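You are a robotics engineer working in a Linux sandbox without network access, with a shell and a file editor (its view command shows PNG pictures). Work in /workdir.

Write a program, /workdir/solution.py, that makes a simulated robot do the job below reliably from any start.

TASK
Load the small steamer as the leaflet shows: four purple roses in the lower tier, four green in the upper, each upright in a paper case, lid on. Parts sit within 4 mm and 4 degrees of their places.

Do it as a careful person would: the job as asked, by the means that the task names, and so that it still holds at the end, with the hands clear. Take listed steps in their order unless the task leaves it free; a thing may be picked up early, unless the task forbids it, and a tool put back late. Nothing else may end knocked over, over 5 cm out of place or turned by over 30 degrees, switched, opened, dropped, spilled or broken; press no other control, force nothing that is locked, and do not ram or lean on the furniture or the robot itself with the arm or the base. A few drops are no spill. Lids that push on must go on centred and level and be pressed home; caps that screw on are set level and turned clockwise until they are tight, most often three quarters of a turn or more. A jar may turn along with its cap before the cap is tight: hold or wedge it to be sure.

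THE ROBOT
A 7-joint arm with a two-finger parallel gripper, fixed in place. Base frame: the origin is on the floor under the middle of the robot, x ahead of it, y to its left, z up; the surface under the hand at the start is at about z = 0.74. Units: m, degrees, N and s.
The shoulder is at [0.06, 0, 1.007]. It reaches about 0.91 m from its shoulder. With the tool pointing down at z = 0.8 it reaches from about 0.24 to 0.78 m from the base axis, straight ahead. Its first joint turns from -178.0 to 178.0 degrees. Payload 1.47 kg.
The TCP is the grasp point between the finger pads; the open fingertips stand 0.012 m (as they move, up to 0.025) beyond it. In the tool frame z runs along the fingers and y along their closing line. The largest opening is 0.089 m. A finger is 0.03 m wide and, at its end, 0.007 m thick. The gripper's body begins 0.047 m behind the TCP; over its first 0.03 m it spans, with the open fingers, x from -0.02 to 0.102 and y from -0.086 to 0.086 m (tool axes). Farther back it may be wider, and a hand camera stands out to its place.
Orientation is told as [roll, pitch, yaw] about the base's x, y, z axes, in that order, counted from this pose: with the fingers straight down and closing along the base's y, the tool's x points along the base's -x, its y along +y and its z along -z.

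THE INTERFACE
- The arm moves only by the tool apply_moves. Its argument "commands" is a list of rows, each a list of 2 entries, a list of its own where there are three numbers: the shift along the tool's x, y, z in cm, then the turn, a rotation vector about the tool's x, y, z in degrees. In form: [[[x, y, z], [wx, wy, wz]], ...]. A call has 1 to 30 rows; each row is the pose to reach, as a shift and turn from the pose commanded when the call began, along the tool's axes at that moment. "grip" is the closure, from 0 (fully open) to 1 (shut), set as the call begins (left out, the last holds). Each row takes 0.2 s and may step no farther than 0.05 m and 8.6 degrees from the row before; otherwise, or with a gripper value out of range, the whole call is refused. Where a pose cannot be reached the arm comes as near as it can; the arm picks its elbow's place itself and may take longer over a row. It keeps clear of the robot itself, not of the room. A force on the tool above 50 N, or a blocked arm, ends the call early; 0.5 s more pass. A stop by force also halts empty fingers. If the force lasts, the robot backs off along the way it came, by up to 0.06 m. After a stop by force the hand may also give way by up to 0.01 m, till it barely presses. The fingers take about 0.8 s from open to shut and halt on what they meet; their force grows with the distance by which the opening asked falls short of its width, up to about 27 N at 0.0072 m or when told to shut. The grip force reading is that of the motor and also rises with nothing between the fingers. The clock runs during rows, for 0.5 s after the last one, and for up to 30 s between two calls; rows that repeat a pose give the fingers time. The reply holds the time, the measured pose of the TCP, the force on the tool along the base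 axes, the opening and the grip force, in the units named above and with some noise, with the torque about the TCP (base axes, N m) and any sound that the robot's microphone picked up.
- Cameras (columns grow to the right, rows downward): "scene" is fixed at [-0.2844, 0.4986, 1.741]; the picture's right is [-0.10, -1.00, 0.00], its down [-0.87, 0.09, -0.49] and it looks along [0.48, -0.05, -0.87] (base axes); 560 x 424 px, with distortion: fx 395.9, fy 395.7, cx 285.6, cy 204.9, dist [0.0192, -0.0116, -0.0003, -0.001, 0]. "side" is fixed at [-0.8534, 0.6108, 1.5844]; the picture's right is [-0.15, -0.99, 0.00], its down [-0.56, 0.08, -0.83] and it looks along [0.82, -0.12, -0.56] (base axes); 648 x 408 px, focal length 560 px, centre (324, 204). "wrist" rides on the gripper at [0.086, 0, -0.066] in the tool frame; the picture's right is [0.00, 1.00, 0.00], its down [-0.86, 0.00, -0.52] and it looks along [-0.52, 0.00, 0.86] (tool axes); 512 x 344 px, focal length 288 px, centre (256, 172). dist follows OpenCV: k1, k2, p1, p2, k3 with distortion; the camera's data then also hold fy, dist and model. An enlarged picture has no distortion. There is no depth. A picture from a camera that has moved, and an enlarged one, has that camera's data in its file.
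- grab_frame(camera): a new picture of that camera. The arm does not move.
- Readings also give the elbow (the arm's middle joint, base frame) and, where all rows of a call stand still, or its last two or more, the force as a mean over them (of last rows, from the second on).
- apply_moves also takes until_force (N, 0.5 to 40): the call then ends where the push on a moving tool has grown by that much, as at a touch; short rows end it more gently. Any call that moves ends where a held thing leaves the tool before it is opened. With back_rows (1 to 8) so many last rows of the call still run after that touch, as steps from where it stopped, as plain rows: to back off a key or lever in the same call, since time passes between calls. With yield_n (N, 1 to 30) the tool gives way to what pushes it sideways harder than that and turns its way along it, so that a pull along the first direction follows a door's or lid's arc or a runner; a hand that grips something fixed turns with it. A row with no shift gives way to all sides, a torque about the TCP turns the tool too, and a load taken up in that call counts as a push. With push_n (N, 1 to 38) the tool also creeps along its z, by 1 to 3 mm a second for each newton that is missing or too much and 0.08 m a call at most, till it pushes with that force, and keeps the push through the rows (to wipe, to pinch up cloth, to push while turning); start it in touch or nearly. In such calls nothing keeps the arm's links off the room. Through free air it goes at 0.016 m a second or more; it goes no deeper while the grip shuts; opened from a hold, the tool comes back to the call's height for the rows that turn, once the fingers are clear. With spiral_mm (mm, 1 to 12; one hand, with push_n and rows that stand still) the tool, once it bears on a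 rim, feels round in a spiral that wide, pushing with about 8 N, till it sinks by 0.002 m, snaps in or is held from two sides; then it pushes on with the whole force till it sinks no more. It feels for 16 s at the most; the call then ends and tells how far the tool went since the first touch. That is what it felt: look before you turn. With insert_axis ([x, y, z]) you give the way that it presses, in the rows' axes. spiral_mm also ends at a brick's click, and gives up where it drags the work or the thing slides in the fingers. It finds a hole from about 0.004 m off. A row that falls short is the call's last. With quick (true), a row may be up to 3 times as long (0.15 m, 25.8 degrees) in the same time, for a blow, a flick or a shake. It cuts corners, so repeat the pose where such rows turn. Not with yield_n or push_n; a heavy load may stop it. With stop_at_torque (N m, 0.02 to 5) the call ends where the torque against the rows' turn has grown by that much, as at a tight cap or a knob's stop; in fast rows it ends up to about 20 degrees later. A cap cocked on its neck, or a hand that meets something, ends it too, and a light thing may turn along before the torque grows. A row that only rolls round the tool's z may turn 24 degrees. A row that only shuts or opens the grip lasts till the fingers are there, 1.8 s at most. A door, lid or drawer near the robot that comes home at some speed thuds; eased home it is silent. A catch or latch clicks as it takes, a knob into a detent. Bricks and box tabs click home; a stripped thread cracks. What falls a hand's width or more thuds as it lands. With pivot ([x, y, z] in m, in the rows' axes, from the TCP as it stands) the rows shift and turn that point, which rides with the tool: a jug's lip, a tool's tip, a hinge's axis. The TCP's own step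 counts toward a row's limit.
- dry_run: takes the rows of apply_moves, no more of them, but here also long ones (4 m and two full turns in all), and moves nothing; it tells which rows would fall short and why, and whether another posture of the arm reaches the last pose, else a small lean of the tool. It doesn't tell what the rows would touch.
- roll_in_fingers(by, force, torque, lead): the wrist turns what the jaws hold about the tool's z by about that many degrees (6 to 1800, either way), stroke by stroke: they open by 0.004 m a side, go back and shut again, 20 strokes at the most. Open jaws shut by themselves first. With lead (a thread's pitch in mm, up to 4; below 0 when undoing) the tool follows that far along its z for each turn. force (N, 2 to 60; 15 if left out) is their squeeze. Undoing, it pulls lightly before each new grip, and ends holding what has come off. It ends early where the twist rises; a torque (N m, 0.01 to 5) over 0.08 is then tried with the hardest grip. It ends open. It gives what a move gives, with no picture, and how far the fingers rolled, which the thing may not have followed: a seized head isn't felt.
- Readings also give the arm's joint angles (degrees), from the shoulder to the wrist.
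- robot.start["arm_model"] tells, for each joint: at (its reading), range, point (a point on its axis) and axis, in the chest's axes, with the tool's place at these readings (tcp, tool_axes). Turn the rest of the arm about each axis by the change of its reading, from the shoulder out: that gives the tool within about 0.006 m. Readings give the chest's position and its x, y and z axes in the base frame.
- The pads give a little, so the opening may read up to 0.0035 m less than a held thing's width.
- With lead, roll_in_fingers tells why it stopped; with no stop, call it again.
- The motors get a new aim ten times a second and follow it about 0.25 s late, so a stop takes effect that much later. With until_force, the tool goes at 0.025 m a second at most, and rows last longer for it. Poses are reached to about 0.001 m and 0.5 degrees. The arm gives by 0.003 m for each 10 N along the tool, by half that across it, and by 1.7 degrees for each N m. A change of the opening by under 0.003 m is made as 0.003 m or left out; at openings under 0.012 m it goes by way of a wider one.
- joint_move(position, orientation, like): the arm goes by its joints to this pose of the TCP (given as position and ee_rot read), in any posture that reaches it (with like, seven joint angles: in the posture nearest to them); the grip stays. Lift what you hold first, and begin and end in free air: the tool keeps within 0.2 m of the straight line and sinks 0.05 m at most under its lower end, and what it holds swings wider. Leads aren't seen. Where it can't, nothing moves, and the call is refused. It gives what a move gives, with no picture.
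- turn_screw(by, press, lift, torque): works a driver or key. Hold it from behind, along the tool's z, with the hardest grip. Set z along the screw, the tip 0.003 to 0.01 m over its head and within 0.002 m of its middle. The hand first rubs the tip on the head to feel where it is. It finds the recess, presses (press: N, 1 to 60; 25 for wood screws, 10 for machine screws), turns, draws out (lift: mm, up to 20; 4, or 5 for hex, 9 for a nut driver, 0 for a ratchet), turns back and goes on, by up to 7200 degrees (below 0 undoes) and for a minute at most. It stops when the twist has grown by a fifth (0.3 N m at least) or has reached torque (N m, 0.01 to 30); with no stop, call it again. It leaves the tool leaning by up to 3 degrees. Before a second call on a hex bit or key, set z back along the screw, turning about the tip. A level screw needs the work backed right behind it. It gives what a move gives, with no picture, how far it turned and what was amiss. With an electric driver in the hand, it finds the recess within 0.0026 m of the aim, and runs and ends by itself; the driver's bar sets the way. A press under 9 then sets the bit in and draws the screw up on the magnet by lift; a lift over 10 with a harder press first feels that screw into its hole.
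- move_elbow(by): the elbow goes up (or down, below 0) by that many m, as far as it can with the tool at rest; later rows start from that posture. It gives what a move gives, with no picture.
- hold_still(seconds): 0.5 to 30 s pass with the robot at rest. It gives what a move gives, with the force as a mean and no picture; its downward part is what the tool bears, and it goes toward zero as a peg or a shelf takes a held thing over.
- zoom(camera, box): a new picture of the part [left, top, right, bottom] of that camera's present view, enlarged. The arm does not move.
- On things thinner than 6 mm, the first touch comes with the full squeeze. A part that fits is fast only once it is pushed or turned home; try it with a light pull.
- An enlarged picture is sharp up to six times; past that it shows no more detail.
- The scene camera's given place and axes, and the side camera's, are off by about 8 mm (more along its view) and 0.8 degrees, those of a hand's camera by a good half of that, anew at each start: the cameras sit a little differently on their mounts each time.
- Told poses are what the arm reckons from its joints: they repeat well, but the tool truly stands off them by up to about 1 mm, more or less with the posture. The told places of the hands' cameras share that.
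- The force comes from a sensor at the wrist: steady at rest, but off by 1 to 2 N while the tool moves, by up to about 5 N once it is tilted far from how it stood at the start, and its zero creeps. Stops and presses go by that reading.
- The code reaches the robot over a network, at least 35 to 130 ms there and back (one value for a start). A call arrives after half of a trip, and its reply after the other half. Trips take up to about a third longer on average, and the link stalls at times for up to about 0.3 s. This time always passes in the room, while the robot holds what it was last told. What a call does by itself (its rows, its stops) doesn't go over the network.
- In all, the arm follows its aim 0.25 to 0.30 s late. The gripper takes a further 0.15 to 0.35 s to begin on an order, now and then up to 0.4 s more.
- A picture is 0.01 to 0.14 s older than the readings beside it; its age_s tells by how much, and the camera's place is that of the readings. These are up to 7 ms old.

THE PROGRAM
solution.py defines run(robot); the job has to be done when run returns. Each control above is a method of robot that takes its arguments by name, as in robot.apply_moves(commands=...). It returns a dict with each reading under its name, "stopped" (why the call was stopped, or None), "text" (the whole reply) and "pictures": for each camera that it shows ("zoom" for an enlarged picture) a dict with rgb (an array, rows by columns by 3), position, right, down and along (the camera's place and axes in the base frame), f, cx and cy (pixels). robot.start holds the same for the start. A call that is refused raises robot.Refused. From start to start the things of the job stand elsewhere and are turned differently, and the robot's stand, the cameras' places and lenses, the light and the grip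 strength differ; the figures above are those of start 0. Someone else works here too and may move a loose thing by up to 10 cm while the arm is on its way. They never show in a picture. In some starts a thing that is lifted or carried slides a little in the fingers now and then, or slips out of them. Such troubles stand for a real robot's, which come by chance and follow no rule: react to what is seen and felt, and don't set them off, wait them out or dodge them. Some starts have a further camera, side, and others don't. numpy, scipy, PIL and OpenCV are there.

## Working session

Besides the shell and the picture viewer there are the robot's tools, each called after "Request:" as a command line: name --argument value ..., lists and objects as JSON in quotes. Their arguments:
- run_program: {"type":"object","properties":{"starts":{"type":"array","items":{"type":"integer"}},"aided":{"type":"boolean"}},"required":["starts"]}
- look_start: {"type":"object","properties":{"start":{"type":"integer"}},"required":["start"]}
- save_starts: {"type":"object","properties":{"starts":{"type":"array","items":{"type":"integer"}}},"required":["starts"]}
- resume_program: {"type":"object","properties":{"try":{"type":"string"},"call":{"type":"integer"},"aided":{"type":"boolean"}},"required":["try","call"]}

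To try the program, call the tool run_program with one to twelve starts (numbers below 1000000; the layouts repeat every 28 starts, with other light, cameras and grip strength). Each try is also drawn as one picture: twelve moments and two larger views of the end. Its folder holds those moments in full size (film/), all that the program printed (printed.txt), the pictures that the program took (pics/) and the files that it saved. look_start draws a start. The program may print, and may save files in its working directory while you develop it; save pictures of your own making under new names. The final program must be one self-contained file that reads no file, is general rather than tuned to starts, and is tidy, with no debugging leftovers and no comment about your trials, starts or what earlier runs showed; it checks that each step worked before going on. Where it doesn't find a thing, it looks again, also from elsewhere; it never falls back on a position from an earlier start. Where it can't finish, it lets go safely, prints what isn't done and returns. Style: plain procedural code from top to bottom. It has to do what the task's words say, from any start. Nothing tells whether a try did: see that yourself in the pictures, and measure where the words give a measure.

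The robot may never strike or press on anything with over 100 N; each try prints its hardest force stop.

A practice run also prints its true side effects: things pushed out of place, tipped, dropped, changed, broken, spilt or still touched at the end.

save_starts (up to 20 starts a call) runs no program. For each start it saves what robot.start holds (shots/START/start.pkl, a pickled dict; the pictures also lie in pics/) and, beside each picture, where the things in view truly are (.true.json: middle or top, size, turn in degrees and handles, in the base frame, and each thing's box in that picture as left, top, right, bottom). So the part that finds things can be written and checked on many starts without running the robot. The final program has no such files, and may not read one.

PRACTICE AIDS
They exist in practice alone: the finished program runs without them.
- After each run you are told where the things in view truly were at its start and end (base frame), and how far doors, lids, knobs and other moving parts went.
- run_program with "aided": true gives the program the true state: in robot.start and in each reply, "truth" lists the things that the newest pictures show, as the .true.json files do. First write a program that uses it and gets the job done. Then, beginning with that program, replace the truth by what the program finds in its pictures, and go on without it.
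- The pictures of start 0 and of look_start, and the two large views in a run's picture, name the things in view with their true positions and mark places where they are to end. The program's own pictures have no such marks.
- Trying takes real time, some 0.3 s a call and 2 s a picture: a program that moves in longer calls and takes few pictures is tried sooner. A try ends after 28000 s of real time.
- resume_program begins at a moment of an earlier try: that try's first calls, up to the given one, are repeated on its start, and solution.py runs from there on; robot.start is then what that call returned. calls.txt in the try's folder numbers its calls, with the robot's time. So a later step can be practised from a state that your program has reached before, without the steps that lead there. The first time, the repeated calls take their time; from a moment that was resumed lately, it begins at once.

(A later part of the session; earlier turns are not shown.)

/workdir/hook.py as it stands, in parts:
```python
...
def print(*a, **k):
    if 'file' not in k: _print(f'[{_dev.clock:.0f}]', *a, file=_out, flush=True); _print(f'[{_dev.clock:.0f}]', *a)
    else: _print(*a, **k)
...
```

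Request:
run_program --starts '[86,87,88,89,90,91,92,93,94,95,96,97]' --aided false

```text
start 86: the program ran to its end; ended at 1007 s after 489 calls; force stops 0; side effects: none; picture: runs/042_start86/film.png
truly, at the start (base frame, m): small steamer pan middle [0.595, 0.458, 0.77], turned -45.0 degrees; small steamer tier middle [0.392, 0.614, 0.776], turned -43.0 degrees; paper case middle [0.332, 0.437, 0.748], turned -41.0 degrees; purple dough rose middle [0.677, 0.028, 0.758], turned 148.0 degrees; paper case middle [0.292, 0.512, 0.748], turned -37.0 degrees; purple dough rose middle [0.634, 0.184, 0.758], turned -53.0 degrees; paper case middle [0.219, 0.585, 0.748], turned -11.0 degrees; purple dough rose middle [0.872, 0.121, 0.758], turned 55.0 degrees; paper case middle [0.031, 0.66, 0.748], turned 21.0 degrees; purple dough rose middle [0.837, 0.055, 0.758], turned 44.0 degrees; small steamer tier middle [0.752, 0.25, 0.776], turned -45.0 degrees; paper case middle [0.248, 0.414, 0.748], turned -144.0 degrees; green dough rose middle [0.565, 0.224, 0.758], turned -80.0 degrees; paper case middle [0.242, 0.742, 0.748], turned 130.0 degrees; green dough rose middle [0.501, 0.132, 0.758], turned 127.0 degrees; paper case middle [0.146, 0.495, 0.748], turned -7.0 degrees
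truly, at the end (base frame, m): small steamer pan middle [0.595, 0.458, 0.77], turned -45.0 degrees; small steamer tier middle [0.595, 0.458, 0.825], turned -45.0 degrees; paper case middle [0.596, 0.514, 0.873], turned 85.0 degrees; purple dough rose middle [0.595, 0.402, 0.825], turned -178.0 degrees; paper case middle [0.651, 0.457, 0.873], turned -149.0 degrees; purple dough rose middle [0.538, 0.458, 0.825], turned -19.0 degrees; paper case middle [0.538, 0.458, 0.812], turned 97.0 degrees; purple dough rose middle [0.595, 0.513, 0.825], turned 92.0 degrees; paper case middle [0.595, 0.402, 0.812], turned -160.0 degrees; purple dough rose middle [0.651, 0.458, 0.825], turned 29.0 degrees; small steamer tier middle [0.596, 0.458, 0.886], turned -45.0 degrees; paper case middle [0.54, 0.459, 0.873], turned 32.0 degrees; green dough rose middle [0.595, 0.402, 0.886], turned -45.0 degrees; paper case middle [0.651, 0.458, 0.812], turned 56.0 degrees; green dough rose middle [0.54, 0.459, 0.886], turned 152.0 degrees; paper case middle [0.595, 0.402, 0.873], turned -125.0 degrees
Setback: the paper case has moved
The steamer is loaded.

start 87: the program ran to its end; ended at 1192 s after 582 calls; force stops 0; side effects: none; picture: runs/042_start87/film.png
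truly, at the start (base frame, m): small steamer pan middle [0.733, 0.076, 0.77], turned -95.0 degrees; small steamer tier middle [0.728, 0.337, 0.776], turned -97.0 degrees; paper case middle [0.575, 0.231, 0.748], turned -22.0 degrees; purple dough rose middle [0.43, -0.107, 0.758], turned -103.0 degrees; paper case middle [0.453, 0.577, 0.748], turned 17.0 degrees; purple dough rose middle [0.565, -0.115, 0.758], turned -10.0 degrees; paper case middle [0.619, 0.647, 0.748], turned 85.0 degrees; purple dough rose middle [0.49, -0.453, 0.758], turned -96.0 degrees; paper case middle [0.578, 0.366, 0.748], turned 111.0 degrees; purple dough rose middle [0.443, -0.233, 0.758], turned 64.0 degrees; small steamer tier middle [0.716, -0.24, 0.776], turned -89.0 degrees; paper case middle [0.485, 0.209, 0.748], turned 85.0 degrees; green dough rose middle [0.546, -0.23, 0.758], turned -73.0 degrees; paper case middle [0.449, 0.302, 0.748], turned 57.0 degrees; green dough rose middle [0.516, -0.313, 0.758], turned 47.0 degrees; paper case middle [0.453, 0.395, 0.748], turned -70.0 degrees
truly, at the end (base frame, m): small steamer pan middle [0.733, 0.076, 0.77], turned -95.0 degrees; small steamer tier middle [0.735, 0.075, 0.886], turned -95.0 degrees; paper case middle [0.777, 0.113, 0.873], turned 16.0 degrees; purple dough rose middle [0.689, 0.04, 0.825], turned -24.0 degrees; paper case middle [0.776, 0.112, 0.812], turned -17.0 degrees; purple dough rose middle [0.77, 0.033, 0.825], turned -98.0 degrees; paper case middle [0.769, 0.031, 0.812], turned 2.0 degrees; purple dough rose middle [0.775, 0.111, 0.825], turned -7.0 degrees; paper case middle [0.69, 0.041, 0.812], turned -39.0 degrees; purple dough rose middle [0.697, 0.119, 0.825], turned 160.0 degrees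; small steamer tier middle [0.734, 0.075, 0.825], turned -95.0 degrees; paper case middle [0.69, 0.041, 0.873], turned -140.0 degrees; green dough rose middle [0.699, 0.119, 0.886], turned 116.0 degrees; paper case middle [0.697, 0.119, 0.873], turned -158.0 degrees; green dough rose middle [0.77, 0.033, 0.886], turned 6.0 degrees; paper case middle [0.769, 0.033, 0.873], turned 132.0 degrees
Setback: the green rose is not in the hand
The steamer is loaded.

start 88: the program ran to its end; ended at 1209 s after 599 calls; force stops 0; side effects: none; picture: runs/042_start88/film.png
truly, at the start (base frame, m): small steamer pan middle [0.525, 0.513, 0.77], turned -44.0 degrees; small steamer tier middle [0.327, 0.674, 0.776], turned -45.0 degrees; paper case middle [0.461, 0.182, 0.748], turned -156.0 degrees; purple dough rose middle [0.605, 0.264, 0.758], turned 19.0 degrees; paper case middle [0.021, 0.697, 0.748], turned -52.0 degrees; purple dough rose middle [0.638, 0.082, 0.758], turned -124.0 degrees; paper case middle [0.13, 0.745, 0.748], turned 77.0 degrees; purple dough rose middle [0.664, 0.156, 0.758], turned -150.0 degrees; paper case middle [0.155, 0.592, 0.748], turned 40.0 degrees; purple dough rose middle [0.741, 0.119, 0.758], turned -80.0 degrees; small steamer tier middle [0.864, 0.249, 0.776], turned 138.0 degrees; paper case middle [0.26, 0.415, 0.748], turned -87.0 degrees; green dough rose middle [0.721, 0.401, 0.758], turned -162.0 degrees; paper case middle [0.322, 0.489, 0.748], turned -41.0 degrees; green dough rose middle [0.524, 0.123, 0.758], turned 91.0 degrees; paper case middle [-0.032, 0.626, 0.748], turned -47.0 degrees
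truly, at the end (base frame, m): small steamer pan middle [0.525, 0.513, 0.77], turned -44.0 degrees; small steamer tier middle [0.526, 0.514, 0.825], turned -44.0 degrees; paper case middle [0.525, 0.457, 0.873], turned 164.0 degrees; purple dough rose middle [0.471, 0.513, 0.825], turned 174.0 degrees; paper case middle [0.581, 0.515, 0.812], turned -139.0 degrees; purple dough rose middle [0.528, 0.456, 0.825], turned -85.0 degrees; paper case middle [0.526, 0.569, 0.812], turned 87.0 degrees; purple dough rose middle [0.582, 0.514, 0.825], turned 171.0 degrees; paper case middle [0.527, 0.458, 0.812], turned -127.0 degrees; purple dough rose middle [0.525, 0.568, 0.825], turned 3.0 degrees; small steamer tier middle [0.525, 0.514, 0.886], turned 136.0 degrees; paper case middle [0.468, 0.512, 0.873], turned -33.0 degrees; green dough rose middle [0.525, 0.569, 0.886], turned -119.0 degrees; paper case middle [0.581, 0.514, 0.873], turned -22.0 degrees; green dough rose middle [0.526, 0.456, 0.886], turned 119.0 degrees; paper case middle [0.468, 0.513, 0.812], turned 37.0 degrees
Setback: the purple rose has slid in the fingers
Setback: the green rose is not in the hand
Setback: the green rose has moved
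The steamer is loaded.

start 89: the program ran to its end; ended at 1045 s after 504 calls; force stops 0; side effects: none; picture: runs/042_start89/film.png
truly, at the start (base frame, m): small steamer pan middle [0.55, 0.386, 0.77], turned -46.0 degrees; small steamer tier middle [0.353, 0.563, 0.776], turned -41.0 degrees; paper case middle [0.323, 0.323, 0.748], turned 52.0 degrees; purple dough rose middle [0.63, 0.131, 0.758], turned -38.0 degrees; paper case middle [0.267, 0.439, 0.748], turned 6.0 degrees; purple dough rose middle [0.658, -0.016, 0.758], turned -36.0 degrees; paper case middle [0.047, 0.463, 0.748], turned -131.0 degrees; purple dough rose middle [0.751, -0.18, 0.758], turned -80.0 degrees; paper case middle [0.167, 0.481, 0.748], turned -33.0 degrees; purple dough rose middle [0.531, 0.154, 0.758], turned 72.0 degrees; small steamer tier middle [0.81, 0.11, 0.776], turned -129.0 degrees; paper case middle [0.235, 0.266, 0.748], turned 35.0 degrees; green dough rose middle [0.343, 0.092, 0.758], turned -47.0 degrees; paper case middle [0.168, 0.321, 0.748], turned -30.0 degrees; green dough rose middle [0.495, 0.086, 0.758], turned 158.0 degrees; paper case middle [0.115, 0.406, 0.748], turned -19.0 degrees
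truly, at the end (base frame, m): small steamer pan middle [0.55, 0.386, 0.77], turned -46.0 degrees; small steamer tier middle [0.551, 0.386, 0.825], turned -46.0 degrees; paper case middle [0.606, 0.386, 0.873], turned 78.0 degrees; paper case middle [0.551, 0.329, 0.812], turned -86.0 degrees; purple dough rose middle [0.55, 0.442, 0.825], turned 55.0 degrees; paper case middle [0.496, 0.386, 0.812], turned -112.0 degrees; purple dough rose middle [0.607, 0.384, 0.825], turned -67.0 degrees; paper case middle [0.551, 0.442, 0.812], turned -89.0 degrees; small steamer tier middle [0.55, 0.385, 0.886], turned -46.0 degrees; paper case middle [0.495, 0.384, 0.873], turned -117.0 degrees; green dough rose middle [0.495, 0.386, 0.886], turned -102.0 degrees; paper case middle [0.55, 0.329, 0.873], turned -104.0 degrees; green dough rose middle [0.551, 0.329, 0.886], turned 127.0 degrees; paper case middle [0.551, 0.442, 0.873], turned -90.0 degrees; green dough rose middle [0.551, 0.442, 0.886], turned -15.0 degrees; paper case middle [0.608, 0.385, 0.812], turned 105.0 degrees
The steamer is loaded.

start 90: the program ran to its end; ended at 1100 s after 529 calls; force stops 0; side effects: none; picture: runs/042_start90/film.png
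truly, at the start (base frame, m): small steamer pan middle [0.552, 0.385, 0.77], turned -47.0 degrees; small steamer tier middle [0.339, 0.551, 0.776], turned -57.0 degrees; paper case middle [0.28, 0.277, 0.748], turned -30.0 degrees; purple dough rose middle [0.506, 0.079, 0.758], turned -36.0 degrees; paper case middle [0.277, 0.385, 0.748], turned -42.0 degrees; purple dough rose middle [0.576, 0.135, 0.758], turned -59.0 degrees; paper case middle [0.148, 0.496, 0.748], turned -9.0 degrees; purple dough rose middle [0.659, -0.086, 0.758], turned 150.0 degrees; paper case middle [0.203, 0.677, 0.748], turned -132.0 degrees; purple dough rose middle [0.84, -0.096, 0.758], turned -11.0 degrees; small steamer tier middle [0.769, 0.087, 0.776], turned 139.0 degrees; paper case middle [0.119, 0.4, 0.748], turned 53.0 degrees; green dough rose middle [0.483, -0.005, 0.758], turned 64.0 degrees; paper case middle [0.169, 0.331, 0.748], turned -24.0 degrees; green dough rose middle [0.557, 0.033, 0.758], turned -127.0 degrees; paper case middle [0.045, 0.545, 0.748], turned 155.0 degrees
truly, at the end (base frame, m): small steamer pan middle [0.552, 0.384, 0.77], turned -46.0 degrees; small steamer tier middle [0.553, 0.384, 0.825], turned 134.0 degrees; paper case middle [0.551, 0.329, 0.873], turned -93.0 degrees; purple dough rose middle [0.496, 0.386, 0.825], turned 96.0 degrees; paper case middle [0.607, 0.383, 0.873], turned -32.0 degrees; purple dough rose middle [0.551, 0.328, 0.825], turned -5.0 degrees; paper case middle [0.552, 0.329, 0.812], turned 118.0 degrees; paper case middle [0.609, 0.383, 0.812], turned 148.0 degrees; small steamer tier middle [0.552, 0.384, 0.886], turned 134.0 degrees; paper case middle [0.554, 0.44, 0.873], turned 135.0 degrees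; green dough rose middle [0.495, 0.385, 0.886], turned 45.0 degrees; paper case middle [0.496, 0.385, 0.873], turned -1.0 degrees; green dough rose middle [0.552, 0.328, 0.886], turned -138.0 degrees; paper case middle [0.553, 0.44, 0.812], turned -154.0 degrees; green dough rose middle [0.553, 0.441, 0.886], turned -75.0 degrees; paper case middle [0.496, 0.386, 0.812], turned -142.0 degrees
Setback: the tier is not in the hand
Setback: the purple rose has slid in the fingers
Setback: the paper case is not in the hand
The steamer is loaded.

start 91: the program ran to its end; ended at 1063 s after 517 calls; force stops 0; side effects: none; picture: runs/042_start91/film.png
truly, at the start (base frame, m): small steamer pan middle [0.594, 0.437, 0.77], turned -42.0 degrees; small steamer tier middle [0.381, 0.619, 0.776], turned -47.0 degrees; paper case middle [0.341, 0.432, 0.748], turned -177.0 degrees; purple dough rose middle [0.61, 0.212, 0.758], turned 23.0 degrees; paper case middle [0.249, 0.782, 0.748], turned -94.0 degrees; purple dough rose middle [0.709, 0.12, 0.758], turned 153.0 degrees; paper case middle [0.253, 0.531, 0.748], turned -127.0 degrees; purple dough rose middle [0.716, -0.117, 0.758], turned 110.0 degrees; paper case middle [0.208, 0.69, 0.748], turned 167.0 degrees; purple dough rose middle [0.86, 0.021, 0.758], turned 142.0 degrees; small steamer tier middle [0.797, 0.256, 0.776], turned -51.0 degrees; paper case middle [0.3, 0.329, 0.748], turned -48.0 degrees; green dough rose middle [0.527, 0.174, 0.758], turned -126.0 degrees; paper case middle [0.225, 0.386, 0.748], turned 33.0 degrees; green dough rose middle [0.608, 0.054, 0.758], turned 37.0 degrees; paper case middle [0.166, 0.489, 0.748], turned -29.0 degrees
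truly, at the end (base frame, m): small steamer pan middle [0.594, 0.437, 0.77], turned -42.0 degrees; small steamer tier middle [0.595, 0.437, 0.825], turned -42.0 degrees; paper case middle [0.652, 0.44, 0.873], turned -170.0 degrees; purple dough rose middle [0.538, 0.435, 0.825], turned 63.0 degrees; paper case middle [0.651, 0.438, 0.812], turned -145.0 degrees; purple dough rose middle [0.597, 0.381, 0.825], turned 55.0 degrees; paper case middle [0.538, 0.434, 0.812], turned 5.0 degrees; paper case middle [0.593, 0.492, 0.812], turned 180.0 degrees; purple dough rose middle [0.651, 0.439, 0.825], turned 132.0 degrees; small steamer tier middle [0.596, 0.436, 0.886], turned -42.0 degrees; paper case middle [0.539, 0.434, 0.873], turned 155.0 degrees; green dough rose middle [0.539, 0.434, 0.886], turned -37.0 degrees; paper case middle [0.599, 0.381, 0.873], turned -43.0 degrees; green dough rose middle [0.599, 0.38, 0.886], turned -30.0 degrees; paper case middle [0.591, 0.494, 0.873], turned 45.0 degrees; green dough rose middle [0.591, 0.492, 0.886], turned 58.0 degrees
Setback: the green rose is not in the hand
The steamer is loaded.

start 92: the program ran to its end; ended at 1000 s after 474 calls; force stops 0; side effects: none; picture: runs/042_start92/film.png
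truly, at the start (base frame, m): small steamer pan middle [0.555, 0.513, 0.77], turned 134.0 degrees; small steamer tier middle [0.347, 0.678, 0.776], turned -51.0 degrees; paper case middle [0.284, 0.457, 0.748], turned -90.0 degrees; purple dough rose middle [0.622, 0.136, 0.758], turned -2.0 degrees; paper case middle [0.187, 0.492, 0.748], turned -42.0 degrees; purple dough rose middle [0.518, 0.216, 0.758], turned 68.0 degrees; paper case middle [0.16, 0.577, 0.748], turned -27.0 degrees; purple dough rose middle [0.516, 0.112, 0.758], turned 107.0 degrees; paper case middle [0.183, 0.811, 0.748], turned -120.0 degrees; purple dough rose middle [0.741, -0.046, 0.758], turned 42.0 degrees; small steamer tier middle [0.704, 0.324, 0.776], turned 40.0 degrees; paper case middle [0.239, 0.361, 0.748], turned 58.0 degrees; green dough rose middle [0.422, 0.157, 0.758], turned 130.0 degrees; paper case middle [0.067, 0.702, 0.748], turned 124.0 degrees; green dough rose middle [0.705, 0.114, 0.758], turned 71.0 degrees; paper case middle [0.052, 0.57, 0.748], turned -131.0 degrees
truly, at the end (base frame, m): small steamer pan middle [0.555, 0.513, 0.77], turned 134.0 degrees; small steamer tier middle [0.556, 0.514, 0.886], turned -45.0 degrees; paper case middle [0.611, 0.515, 0.873], turned -87.0 degrees; purple dough rose middle [0.611, 0.514, 0.825], turned 43.0 degrees; paper case middle [0.5, 0.514, 0.873], turned 64.0 degrees; purple dough rose middle [0.498, 0.514, 0.825], turned 117.0 degrees; paper case middle [0.554, 0.457, 0.812], turned 163.0 degrees; purple dough rose middle [0.556, 0.457, 0.825], turned -170.0 degrees; paper case middle [0.555, 0.568, 0.812], turned -92.0 degrees; purple dough rose middle [0.555, 0.569, 0.825], turned 162.0 degrees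; small steamer tier middle [0.556, 0.513, 0.825], turned -45.0 degrees; paper case middle [0.555, 0.458, 0.873], turned -21.0 degrees; green dough rose middle [0.555, 0.457, 0.886], turned 132.0 degrees; paper case middle [0.612, 0.513, 0.812], turned 54.0 degrees; green dough rose middle [0.611, 0.513, 0.886], turned 25.0 degrees; paper case middle [0.555, 0.569, 0.873], turned -77.0 degrees
The steamer is loaded.

start 93: the program ran to its end; ended at 1149 s after 536 calls; force stops 0; side effects: none; picture: runs/042_start93/film.png
truly, at the start (base frame, m): small steamer pan middle [0.525, 0.417, 0.77], turned -43.0 degrees; small steamer tier middle [0.303, 0.758, 0.776], turned -146.0 degrees; paper case middle [0.14, 0.443, 0.748], turned -156.0 degrees; purple dough rose middle [0.582, 0.157, 0.758], turned -146.0 degrees; paper case middle [0.169, 0.539, 0.748], turned 102.0 degrees; purple dough rose middle [0.616, -0.013, 0.758], turned 142.0 degrees; paper case middle [-0.08, 0.637, 0.748], turned -143.0 degrees; purple dough rose middle [0.798, -0.08, 0.758], turned 150.0 degrees; paper case middle [0.092, 0.601, 0.748], turned -7.0 degrees; purple dough rose middle [0.715, 0.066, 0.758], turned -146.0 degrees; small steamer tier middle [0.783, 0.233, 0.776], turned -42.0 degrees; paper case middle [0.204, 0.366, 0.748], turned -33.0 degrees; green dough rose middle [0.519, 0.207, 0.758], turned 23.0 degrees; paper case middle [0.342, 0.516, 0.748], turned -71.0 degrees; green dough rose middle [0.422, 0.156, 0.758], turned 29.0 degrees; paper case middle [0.012, 0.554, 0.748], turned 27.0 degrees
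truly, at the end (base frame, m): small steamer pan middle [0.525, 0.417, 0.77], turned -43.0 degrees; small steamer tier middle [0.526, 0.418, 0.886], turned 137.0 degrees; paper case middle [0.528, 0.362, 0.873], turned -36.0 degrees; purple dough rose middle [0.469, 0.416, 0.825], turned -77.0 degrees; paper case middle [0.524, 0.473, 0.873], turned 178.0 degrees; purple dough rose middle [0.528, 0.36, 0.825], turned -158.0 degrees; paper case middle [0.524, 0.474, 0.812], turned -146.0 degrees; purple dough rose middle [0.583, 0.42, 0.825], turned 161.0 degrees; paper case middle [0.526, 0.361, 0.812], turned -147.0 degrees; purple dough rose middle [0.523, 0.475, 0.825], turned -59.0 degrees; small steamer tier middle [0.526, 0.417, 0.825], turned -43.0 degrees; paper case middle [0.469, 0.414, 0.873], turned 3.0 degrees; green dough rose middle [0.525, 0.473, 0.886], turned 141.0 degrees; paper case middle [0.469, 0.415, 0.812], turned 93.0 degrees; green dough rose middle [0.469, 0.416, 0.886], turned 141.0 degrees; paper case middle [0.582, 0.42, 0.873], turned -32.0 degrees
The steamer is loaded.

start 94: the program ran to its end; ended at 1134 s after 534 calls; force stops 0; side effects: none; picture: runs/042_start94/film.png
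truly, at the start (base frame, m): small steamer pan middle [0.615, 0.021, 0.77], turned -87.0 degrees; small steamer tier middle [0.667, 0.389, 0.776], turned -98.0 degrees; paper case middle [0.315, 0.28, 0.748], turned -88.0 degrees; purple dough rose middle [0.378, -0.29, 0.758], turned -162.0 degrees; paper case middle [0.41, 0.186, 0.748], turned 99.0 degrees; purple dough rose middle [0.604, -0.487, 0.758], turned 167.0 degrees; paper case middle [0.5, 0.344, 0.748], turned 66.0 degrees; purple dough rose middle [0.332, -0.412, 0.758], turned 52.0 degrees; paper case middle [0.5, 0.588, 0.748], turned -55.0 degrees; purple dough rose middle [0.515, -0.39, 0.758], turned -25.0 degrees; small steamer tier middle [0.66, -0.245, 0.776], turned -90.0 degrees; paper case middle [0.628, 0.202, 0.748], turned -107.0 degrees; green dough rose middle [0.509, -0.476, 0.758], turned 79.0 degrees; paper case middle [0.509, 0.426, 0.748], turned 5.0 degrees; green dough rose middle [0.479, -0.199, 0.758], turned -127.0 degrees; paper case middle [0.402, 0.357, 0.748], turned 108.0 degrees
truly, at the end (base frame, m): small steamer pan middle [0.615, 0.021, 0.77], turned -87.0 degrees; small steamer tier middle [0.615, 0.021, 0.886], turned 94.0 degrees; paper case middle [0.573, 0.059, 0.873], turned 86.0 degrees; purple dough rose middle [0.571, 0.059, 0.825], turned -35.0 degrees; paper case middle [0.576, -0.021, 0.873], turned -136.0 degrees; purple dough rose middle [0.656, -0.015, 0.825], turned 165.0 degrees; paper case middle [0.656, -0.017, 0.873], turned 29.0 degrees; purple dough rose middle [0.578, -0.021, 0.825], turned 157.0 degrees; paper case middle [0.656, -0.015, 0.812], turned -151.0 degrees; purple dough rose middle [0.652, 0.063, 0.825], turned 63.0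 degrees; small steamer tier middle [0.615, 0.022, 0.825], turned -87.0 degrees; paper case middle [0.571, 0.058, 0.812], turned 81.0 degrees; green dough rose middle [0.658, -0.016, 0.886], turned 83.0 degrees; paper case middle [0.578, -0.02, 0.812], turned -82.0 degrees; green dough rose middle [0.577, -0.021, 0.886], turned -108.0 degrees; paper case middle [0.652, 0.063, 0.873], turned 175.0 degrees
Setback: the green rose has moved
The steamer is loaded.

start 95: the program ran to its end; ended at 979 s after 490 calls; force stops 0; side effects: none; picture: runs/042_start95/film.png
truly, at the start (base frame, m): small steamer pan middle [0.496, 0.47, 0.77], turned 44.0 degrees; small steamer tier middle [0.265, 0.761, 0.776], turned -140.0 degrees; paper case middle [0.403, 0.672, 0.748], turned 157.0 degrees; purple dough rose middle [0.419, 0.242, 0.758], turned -75.0 degrees; paper case middle [0.329, 0.602, 0.748], turned 172.0 degrees; purple dough rose middle [0.525, 0.201, 0.758], turned 69.0 degrees; paper case middle [0.15, 0.575, 0.748], turned -15.0 degrees; purple dough rose middle [0.614, 0.021, 0.758], turned 58.0 degrees; paper case middle [0.016, 0.744, 0.748], turned 100.0 degrees; purple dough rose middle [0.748, 0.047, 0.758], turned -179.0 degrees; small steamer tier middle [0.668, 0.315, 0.776], turned -38.0 degrees; paper case middle [0.27, 0.524, 0.748], turned 36.0 degrees; green dough rose middle [0.379, 0.156, 0.758], turned -163.0 degrees; paper case middle [0.189, 0.43, 0.748], turned -14.0 degrees; green dough rose middle [0.458, 0.122, 0.758], turned 21.0 degrees; paper case middle [0.039, 0.639, 0.748], turned -31.0 degrees
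truly, at the end (base frame, m): small steamer pan middle [0.497, 0.47, 0.77], turned 44.0 degrees; small steamer tier middle [0.497, 0.47, 0.886], turned -135.0 degrees; paper case middle [0.495, 0.525, 0.812], turned 163.0 degrees; purple dough rose middle [0.497, 0.414, 0.825], turned -143.0 degrees; paper case middle [0.496, 0.413, 0.873], turned 78.0 degrees; purple dough rose middle [0.441, 0.471, 0.825], turned 96.0 degrees; paper case middle [0.496, 0.526, 0.873], turned 55.0 degrees; purple dough rose middle [0.552, 0.468, 0.825], turned 78.0 degrees; paper case middle [0.552, 0.469, 0.812], turned 6.0 degrees; purple dough rose middle [0.495, 0.527, 0.825], turned -92.0 degrees; small steamer tier middle [0.497, 0.47, 0.825], turned 45.0 degrees; paper case middle [0.553, 0.468, 0.873], turned 24.0 degrees; green dough rose middle [0.496, 0.412, 0.886], turned -68.0 degrees; paper case middle [0.44, 0.469, 0.873], turned 168.0 degrees; green dough rose middle [0.439, 0.469, 0.886], turned 56.0 degrees; paper case middle [0.496, 0.414, 0.812], turned 165.0 degrees
Setback: the paper case is not in the hand
The steamer is loaded.

start 96: the program ran to its end; ended at 1160 s after 550 calls; force stops 0; side effects: none; picture: runs/042_start96/film.png
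truly, at the start (base frame, m): small steamer pan middle [0.661, -0.042, 0.77], turned -86.0 degrees; small steamer tier middle [0.696, 0.333, 0.776], turned 75.0 degrees; paper case middle [0.599, 0.144, 0.748], turned 28.0 degrees; purple dough rose middle [0.379, -0.274, 0.758], turned 16.0 degrees; paper case middle [0.423, 0.213, 0.748], turned -92.0 degrees; purple dough rose middle [0.491, -0.269, 0.758], turned -33.0 degrees; paper case middle [0.398, 0.3, 0.748], turned -149.0 degrees; purple dough rose middle [0.629, -0.476, 0.758], turned 0.0 degrees; paper case middle [0.444, 0.486, 0.748], turned -125.0 degrees; purple dough rose middle [0.553, -0.567, 0.758], turned 32.0 degrees; small steamer tier middle [0.654, -0.302, 0.776], turned -81.0 degrees; paper case middle [0.486, 0.3, 0.748], turned 10.0 degrees; green dough rose middle [0.5, -0.181, 0.758], turned 125.0 degrees; paper case middle [0.707, 0.139, 0.748], turned -130.0 degrees; green dough rose middle [0.505, -0.35, 0.758], turned 42.0 degrees; paper case middle [0.414, 0.394, 0.748], turned -121.0 degrees
truly, at the end (base frame, m): small steamer pan middle [0.661, -0.042, 0.77], turned -86.0 degrees; small steamer tier middle [0.663, -0.043, 0.886], turned -86.0 degrees; paper case middle [0.619, -0.004, 0.812], turned 175.0 degrees; purple dough rose middle [0.618, -0.004, 0.825], turned 56.0 degrees; paper case middle [0.618, -0.006, 0.873], turned 95.0 degrees; purple dough rose middle [0.624, -0.085, 0.825], turned 37.0 degrees; paper case middle [0.625, -0.084, 0.873], turned -35.0 degrees; paper case middle [0.625, -0.083, 0.812], turned 105.0 degrees; purple dough rose middle [0.704, -0.08, 0.825], turned 34.0 degrees; small steamer tier middle [0.662, -0.043, 0.825], turned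 -86.0 degrees; paper case middle [0.704, -0.079, 0.873], turned -3.0 degrees; green dough rose middle [0.62, -0.006, 0.886], turned -149.0 degrees; paper case middle [0.705, -0.08, 0.812], turned -109.0 degrees; green dough rose middle [0.699, 0.0, 0.886], turned 141.0 degrees; paper case middle [0.7, 0.0, 0.873], turned -174.0 degrees; green dough rose middle [0.704, -0.08, 0.886], turned 127.0 degrees
Setback: the paper case has moved
Setback: the paper case is not in the hand
Setback: the green rose has slid in the fingers
The steamer is loaded.

start 97: the program ran to its end; ended at 1059 s after 518 calls; force stops 0; side effects: none; picture: runs/042_start97/film.png
truly, at the start (base frame, m): small steamer pan middle [0.475, 0.418, 0.77], turned -57.0 degrees; small steamer tier middle [0.265, 0.592, 0.776], turned -50.0 degrees; paper case middle [-0.036, 0.527, 0.748], turned -84.0 degrees; purple dough rose middle [0.515, 0.08, 0.758], turned -18.0 degrees; paper case middle [0.229, 0.393, 0.748], turned 41.0 degrees; purple dough rose middle [0.479, 0.169, 0.758], turned -25.0 degrees; paper case middle [0.183, 0.808, 0.748], turned -2.0 degrees; purple dough rose middle [0.658, -0.15, 0.758], turned 12.0 degrees; paper case middle [0.112, 0.529, 0.748], turned 17.0 degrees; purple dough rose middle [0.581, 0.037, 0.758], turned -16.0 degrees; small steamer tier middle [0.646, 0.215, 0.776], turned -45.0 degrees; paper case middle [0.158, 0.313, 0.748], turned 70.0 degrees; green dough rose middle [0.534, -0.053, 0.758], turned 31.0 degrees; paper case middle [0.135, 0.406, 0.748], turned -41.0 degrees; green dough rose middle [0.759, 0.07, 0.758], turned 92.0 degrees; paper case middle [0.034, 0.47, 0.748], turned -122.0 degrees
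truly, at the end (base frame, m): small steamer pan middle [0.475, 0.419, 0.77], turned -57.0 degrees; small steamer tier middle [0.475, 0.419, 0.886], turned -57.0 degrees; paper case middle [0.421, 0.431, 0.812], turned -76.0 degrees; purple dough rose middle [0.422, 0.431, 0.825], turned 79.0 degrees; paper case middle [0.53, 0.406, 0.873], turned 34.0 degrees; purple dough rose middle [0.463, 0.364, 0.825], turned 41.0 degrees; paper case middle [0.53, 0.409, 0.812], turned -79.0 degrees; purple dough rose middle [0.487, 0.473, 0.825], turned 103.0 degrees; paper case middle [0.462, 0.364, 0.812], turned -115.0 degrees; purple dough rose middle [0.529, 0.408, 0.825], turned 7.0 degrees; small steamer tier middle [0.476, 0.42, 0.825], turned 123.0 degrees; paper case middle [0.463, 0.365, 0.873], turned -22.0 degrees; green dough rose middle [0.421, 0.432, 0.886], turned -91.0 degrees; paper case middle [0.42, 0.43, 0.873], turned 130.0 degrees; green dough rose middle [0.486, 0.474, 0.886], turned 164.0 degrees; paper case middle [0.488, 0.473, 0.873], turned -66.0 degrees
Setback: the paper case is not in the hand
The steamer is loaded.
```

```bash
cd /workdir; ls runs/042_start86 runs/042_start86/film; ls runs/042_start86/pics | tail -8; cat pv.py; tail -5 runs/042_start86/calls.txt | cut -c1-200
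```

```text
runs/042_start86:
calls.txt
film
film.png
pics
printed.txt
solution.py

runs/042_start86/film:
00_0s.png
01_42s.png
02_87s.png
03_123s.png
04_179s.png
05_254s.png
06_322s.png
07_443s.png
08_617s.png
09_766s.png
10_895s.png
11_1007s.png
521_wrist.json
521_wrist.png
530_wrist.json
530_wrist.png
540_wrist.json
540_wrist.png
542_wrist.json
542_wrist.png
import sys,glob,cv2,json,numpy as np
d=sys.argv[1]; fs=sorted(glob.glob(d+'/pics/*_wrist.png')); a,b=int(sys.argv[2]),int(sys.argv[3]); ims=[]
for f in fs:
    n=int(f.split('/')[-1][:3])
    if a<=n<=b:
        im=cv2.imread(f); cv2.putText(im,str(n),(2,14),0,0.5,(0,0,255),1); ims.append(im); print(n,json.load(open(f[:-3]+'json'))['position'])
c=3 if len(ims)<=9 else 4; ims+=[ims[0]*0]*(-len(ims)%c)
cv2.imwrite('v/t.png',np.vstack([np.hstack(ims[i:i+c]) for i in range(0,len(ims),c)]))
485 998.5 s grab_frame
486 1003.2 s apply_moves
487 1003.3 s grab_frame
488 1004.4 s apply_moves
489 1006.3 s joint_move
```

View /workdir/runs/042_start90/film.png

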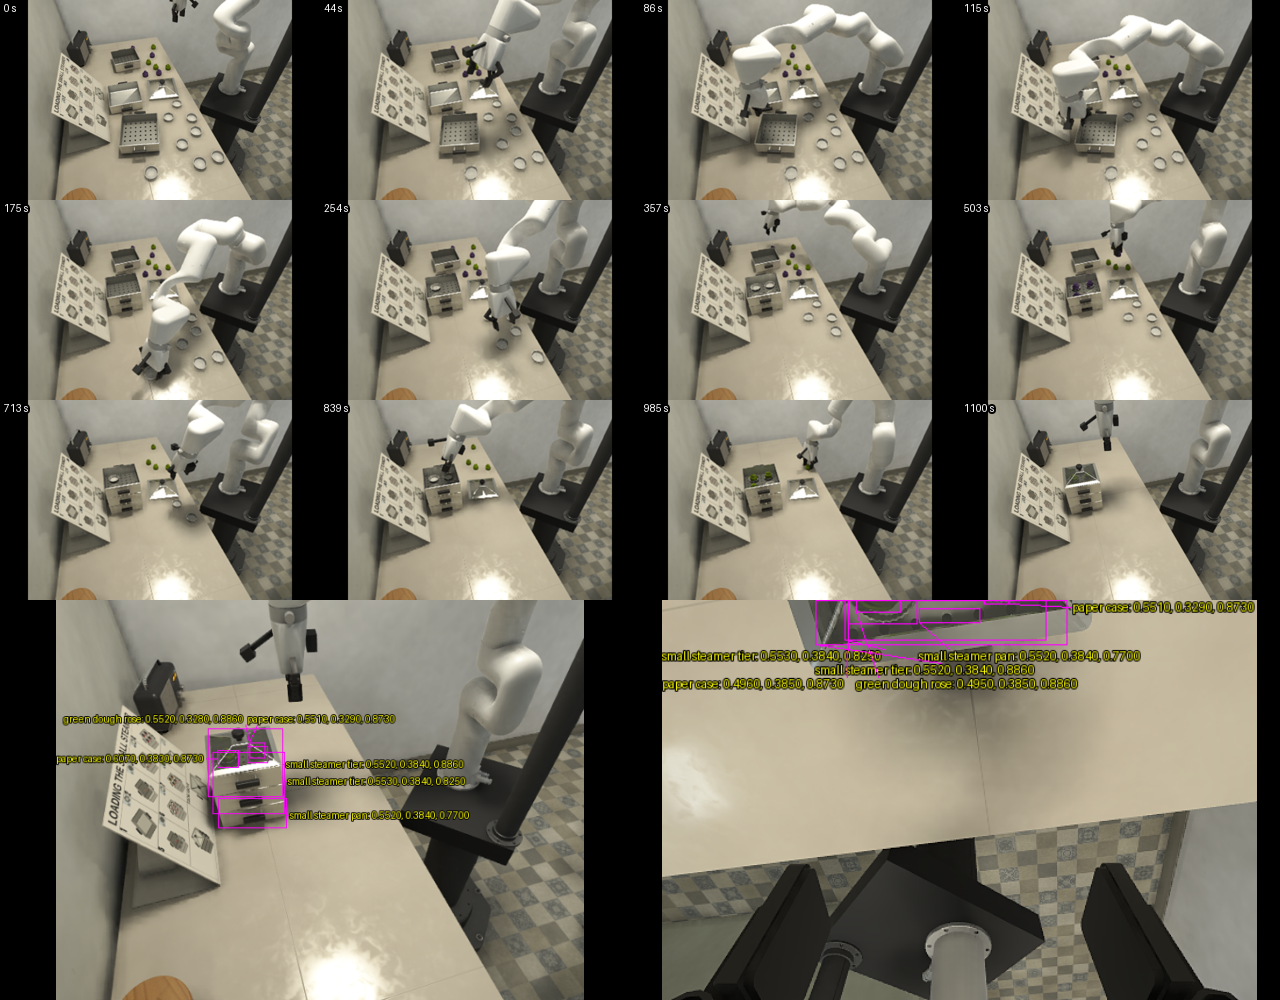

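```bash
cd /workdir && cat > fin.py <<'E'
import sys,glob,json,cv2,numpy as np
def err(name,pan,tiers,parts):
    x,y,a=pan; c,s=np.cos(np.radians(a)),np.sin(np.radians(a)); R=np.array([[c,-s],[s,c]])
    slots=np.array([[i,j] for i in(.0398,-.0398) for j in(.0398,-.0398)])@R.T+[x,y]
    P=np.array(parts).reshape(-1,2)/1000; e=np.linalg.norm(P[:,None]-slots,axis=2).min(1)*1000
    T=np.array(tiers).reshape(2,3)
    print(name,'tiers mm',np.hypot(T[:,0]/1000-x,T[:,1]/1000-y).round(4)*1000,'deg',(T[:,2]-a+90)%180-90,'worst case/rose mm %.1f'%e.max(),len(P))
def sheet(dirs,pans,out):
    rows=[]
    for d,(x,y,_) in zip(dirs,pans):
        fs=sorted(glob.glob(d+'/pics/*_wrist.png')); pick={}
        for f in fs:
            j=json.load(open(f[:-3]+'json')); p=np.array(j['position'])+0.22*np.array(j['along'])
            if np.hypot(p[0]-x,p[1]-y)<0.015:
                for k,z in enumerate((0.8045,0.866)):
                    if abs(p[2]-z)<0.012: pick[k]=f
        ims=[cv2.imread(f) for f in (pick[0],pick[1],fs[-1])]
        ims=[cv2.resize(i[:,70:442],None,fx=.72,fy=.72,interpolation=cv2.INTER_AREA) for i in ims]
        im=np.hstack(ims); cv2.putText(im,d.split('start')[1],(2,20),0,0.7,(0,0,255),2); rows.append(im)
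    cv2.imwrite(out,np.vstack([np.hstack(rows[i:i+2]) for i in range(0,len(rows),2)]))
E
cat > f42.py <<'E'
from fin import *
D={
86:((.595,.458,-45),[595,458,-45,596,458,-45],[596,514,595,402,651,457,538,458,538,458,595,513,595,402,651,458,540,459,595,402,651,458,540,459,595,402]),
87:((.733,.076,-95),[735,75,-95,734,75,-95],[777,113,689,40,776,112,770,33,769,31,775,111,690,41,697,119,690,41,699,119,697,119,770,33,769,33]),
88:((.525,.513,-44),[526,514,-44,525,514,136],[525,457,471,513,581,515,528,456,526,569,582,514,527,458,525,568,468,512,525,569,581,514,526,456,468,513]),
89:((.55,.386,-46),[551,386,-46,550,385,-46],[606,386,551,329,550,442,496,386,607,384,551,442,495,384,495,386,550,329,551,329,551,442,551,442,608,385]),
90:((.552,.384,-46),[553,384,134,552,384,134],[551,329,496,386,607,383,551,328,552,329,609,383,554,440,495,385,496,385,552,328,553,440,553,441,496,386]),
91:((.594,.437,-42),[595,437,-42,596,436,-42],[652,440,538,435,651,438,597,381,538,434,593,492,651,439,539,434,539,434,599,381,599,380,591,494,591,492]),
92:((.555,.513,134),[556,514,-45,556,513,-45],[611,515,611,514,500,514,498,514,554,457,556,457,555,568,555,569,555,458,555,457,612,513,611,513,555,569]),
93:((.525,.417,-43),[526,418,137,526,417,-43],[528,362,469,416,524,473,528,360,524,474,583,420,526,361,523,475,469,414,525,473,469,415,469,416,582,420]),
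94:((.615,.021,-87),[615,21,94,615,22,-87],[573,59,571,59,576,-21,656,-15,656,-17,578,-21,656,-15,652,63,571,58,658,-16,578,-20,577,-21,652,63]),
95:((.497,.47,44),[497,470,-135,497,470,45],[495,525,497,414,496,413,441,471,496,526,552,468,552,469,495,527,553,468,496,412,440,469,439,469,496,414]),
96:((.661,-.042,-86),[663,-43,-86,662,-43,-86],[619,-4,618,-4,618,-6,624,-85,625,-84,625,-83,704,-80,704,-79,620,-6,705,-80,699,0,700,0,704,-80]),
97:((.475,.419,-57),[475,419,-57,476,420,123],[421,431,422,431,530,406,463,364,530,409,487,473,462,364,529,408,463,365,421,432,420,430,486,474,488,473])}
for k,v in D.items(): err(k,*v)
sheet([f'runs/042_start{k}' for k in D],[v[0] for v in D.values()],'v/end42.png')
E
python f42.py
```

```text
86 tiers mm [0. 1.] deg [0 0] worst case/rose mm 1.6 13
87 tiers mm [2.2 1.4] deg [0 0] worst case/rose mm 2.2 13
88 tiers mm [1.4 1. ] deg [0 0] worst case/rose mm 2.5 13
89 tiers mm [1. 1.] deg [0 0] worst case/rose mm 3.2 13
90 tiers mm [1. 0.] deg [0 0] worst case/rose mm 1.6 13
91 tiers mm [1.  2.2] deg [0 0] worst case/rose mm 2.3 13
92 tiers mm [1.4 1. ] deg [1 1] worst case/rose mm 3.0 13
93 tiers mm [1.4 1. ] deg [0 0] worst case/rose mm 2.0 13
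94 tiers mm [0. 1.] deg [1 0] worst case/rose mm 2.3 13
95 tiers mm [0. 0.] deg [1 1] worst case/rose mm 3.2 13
96 tiers mm [2.2 1.4] deg [0 0] worst case/rose mm 2.1 13
97 tiers mm [0.  1.4] deg [0 0] worst case/rose mm 2.1 13
```

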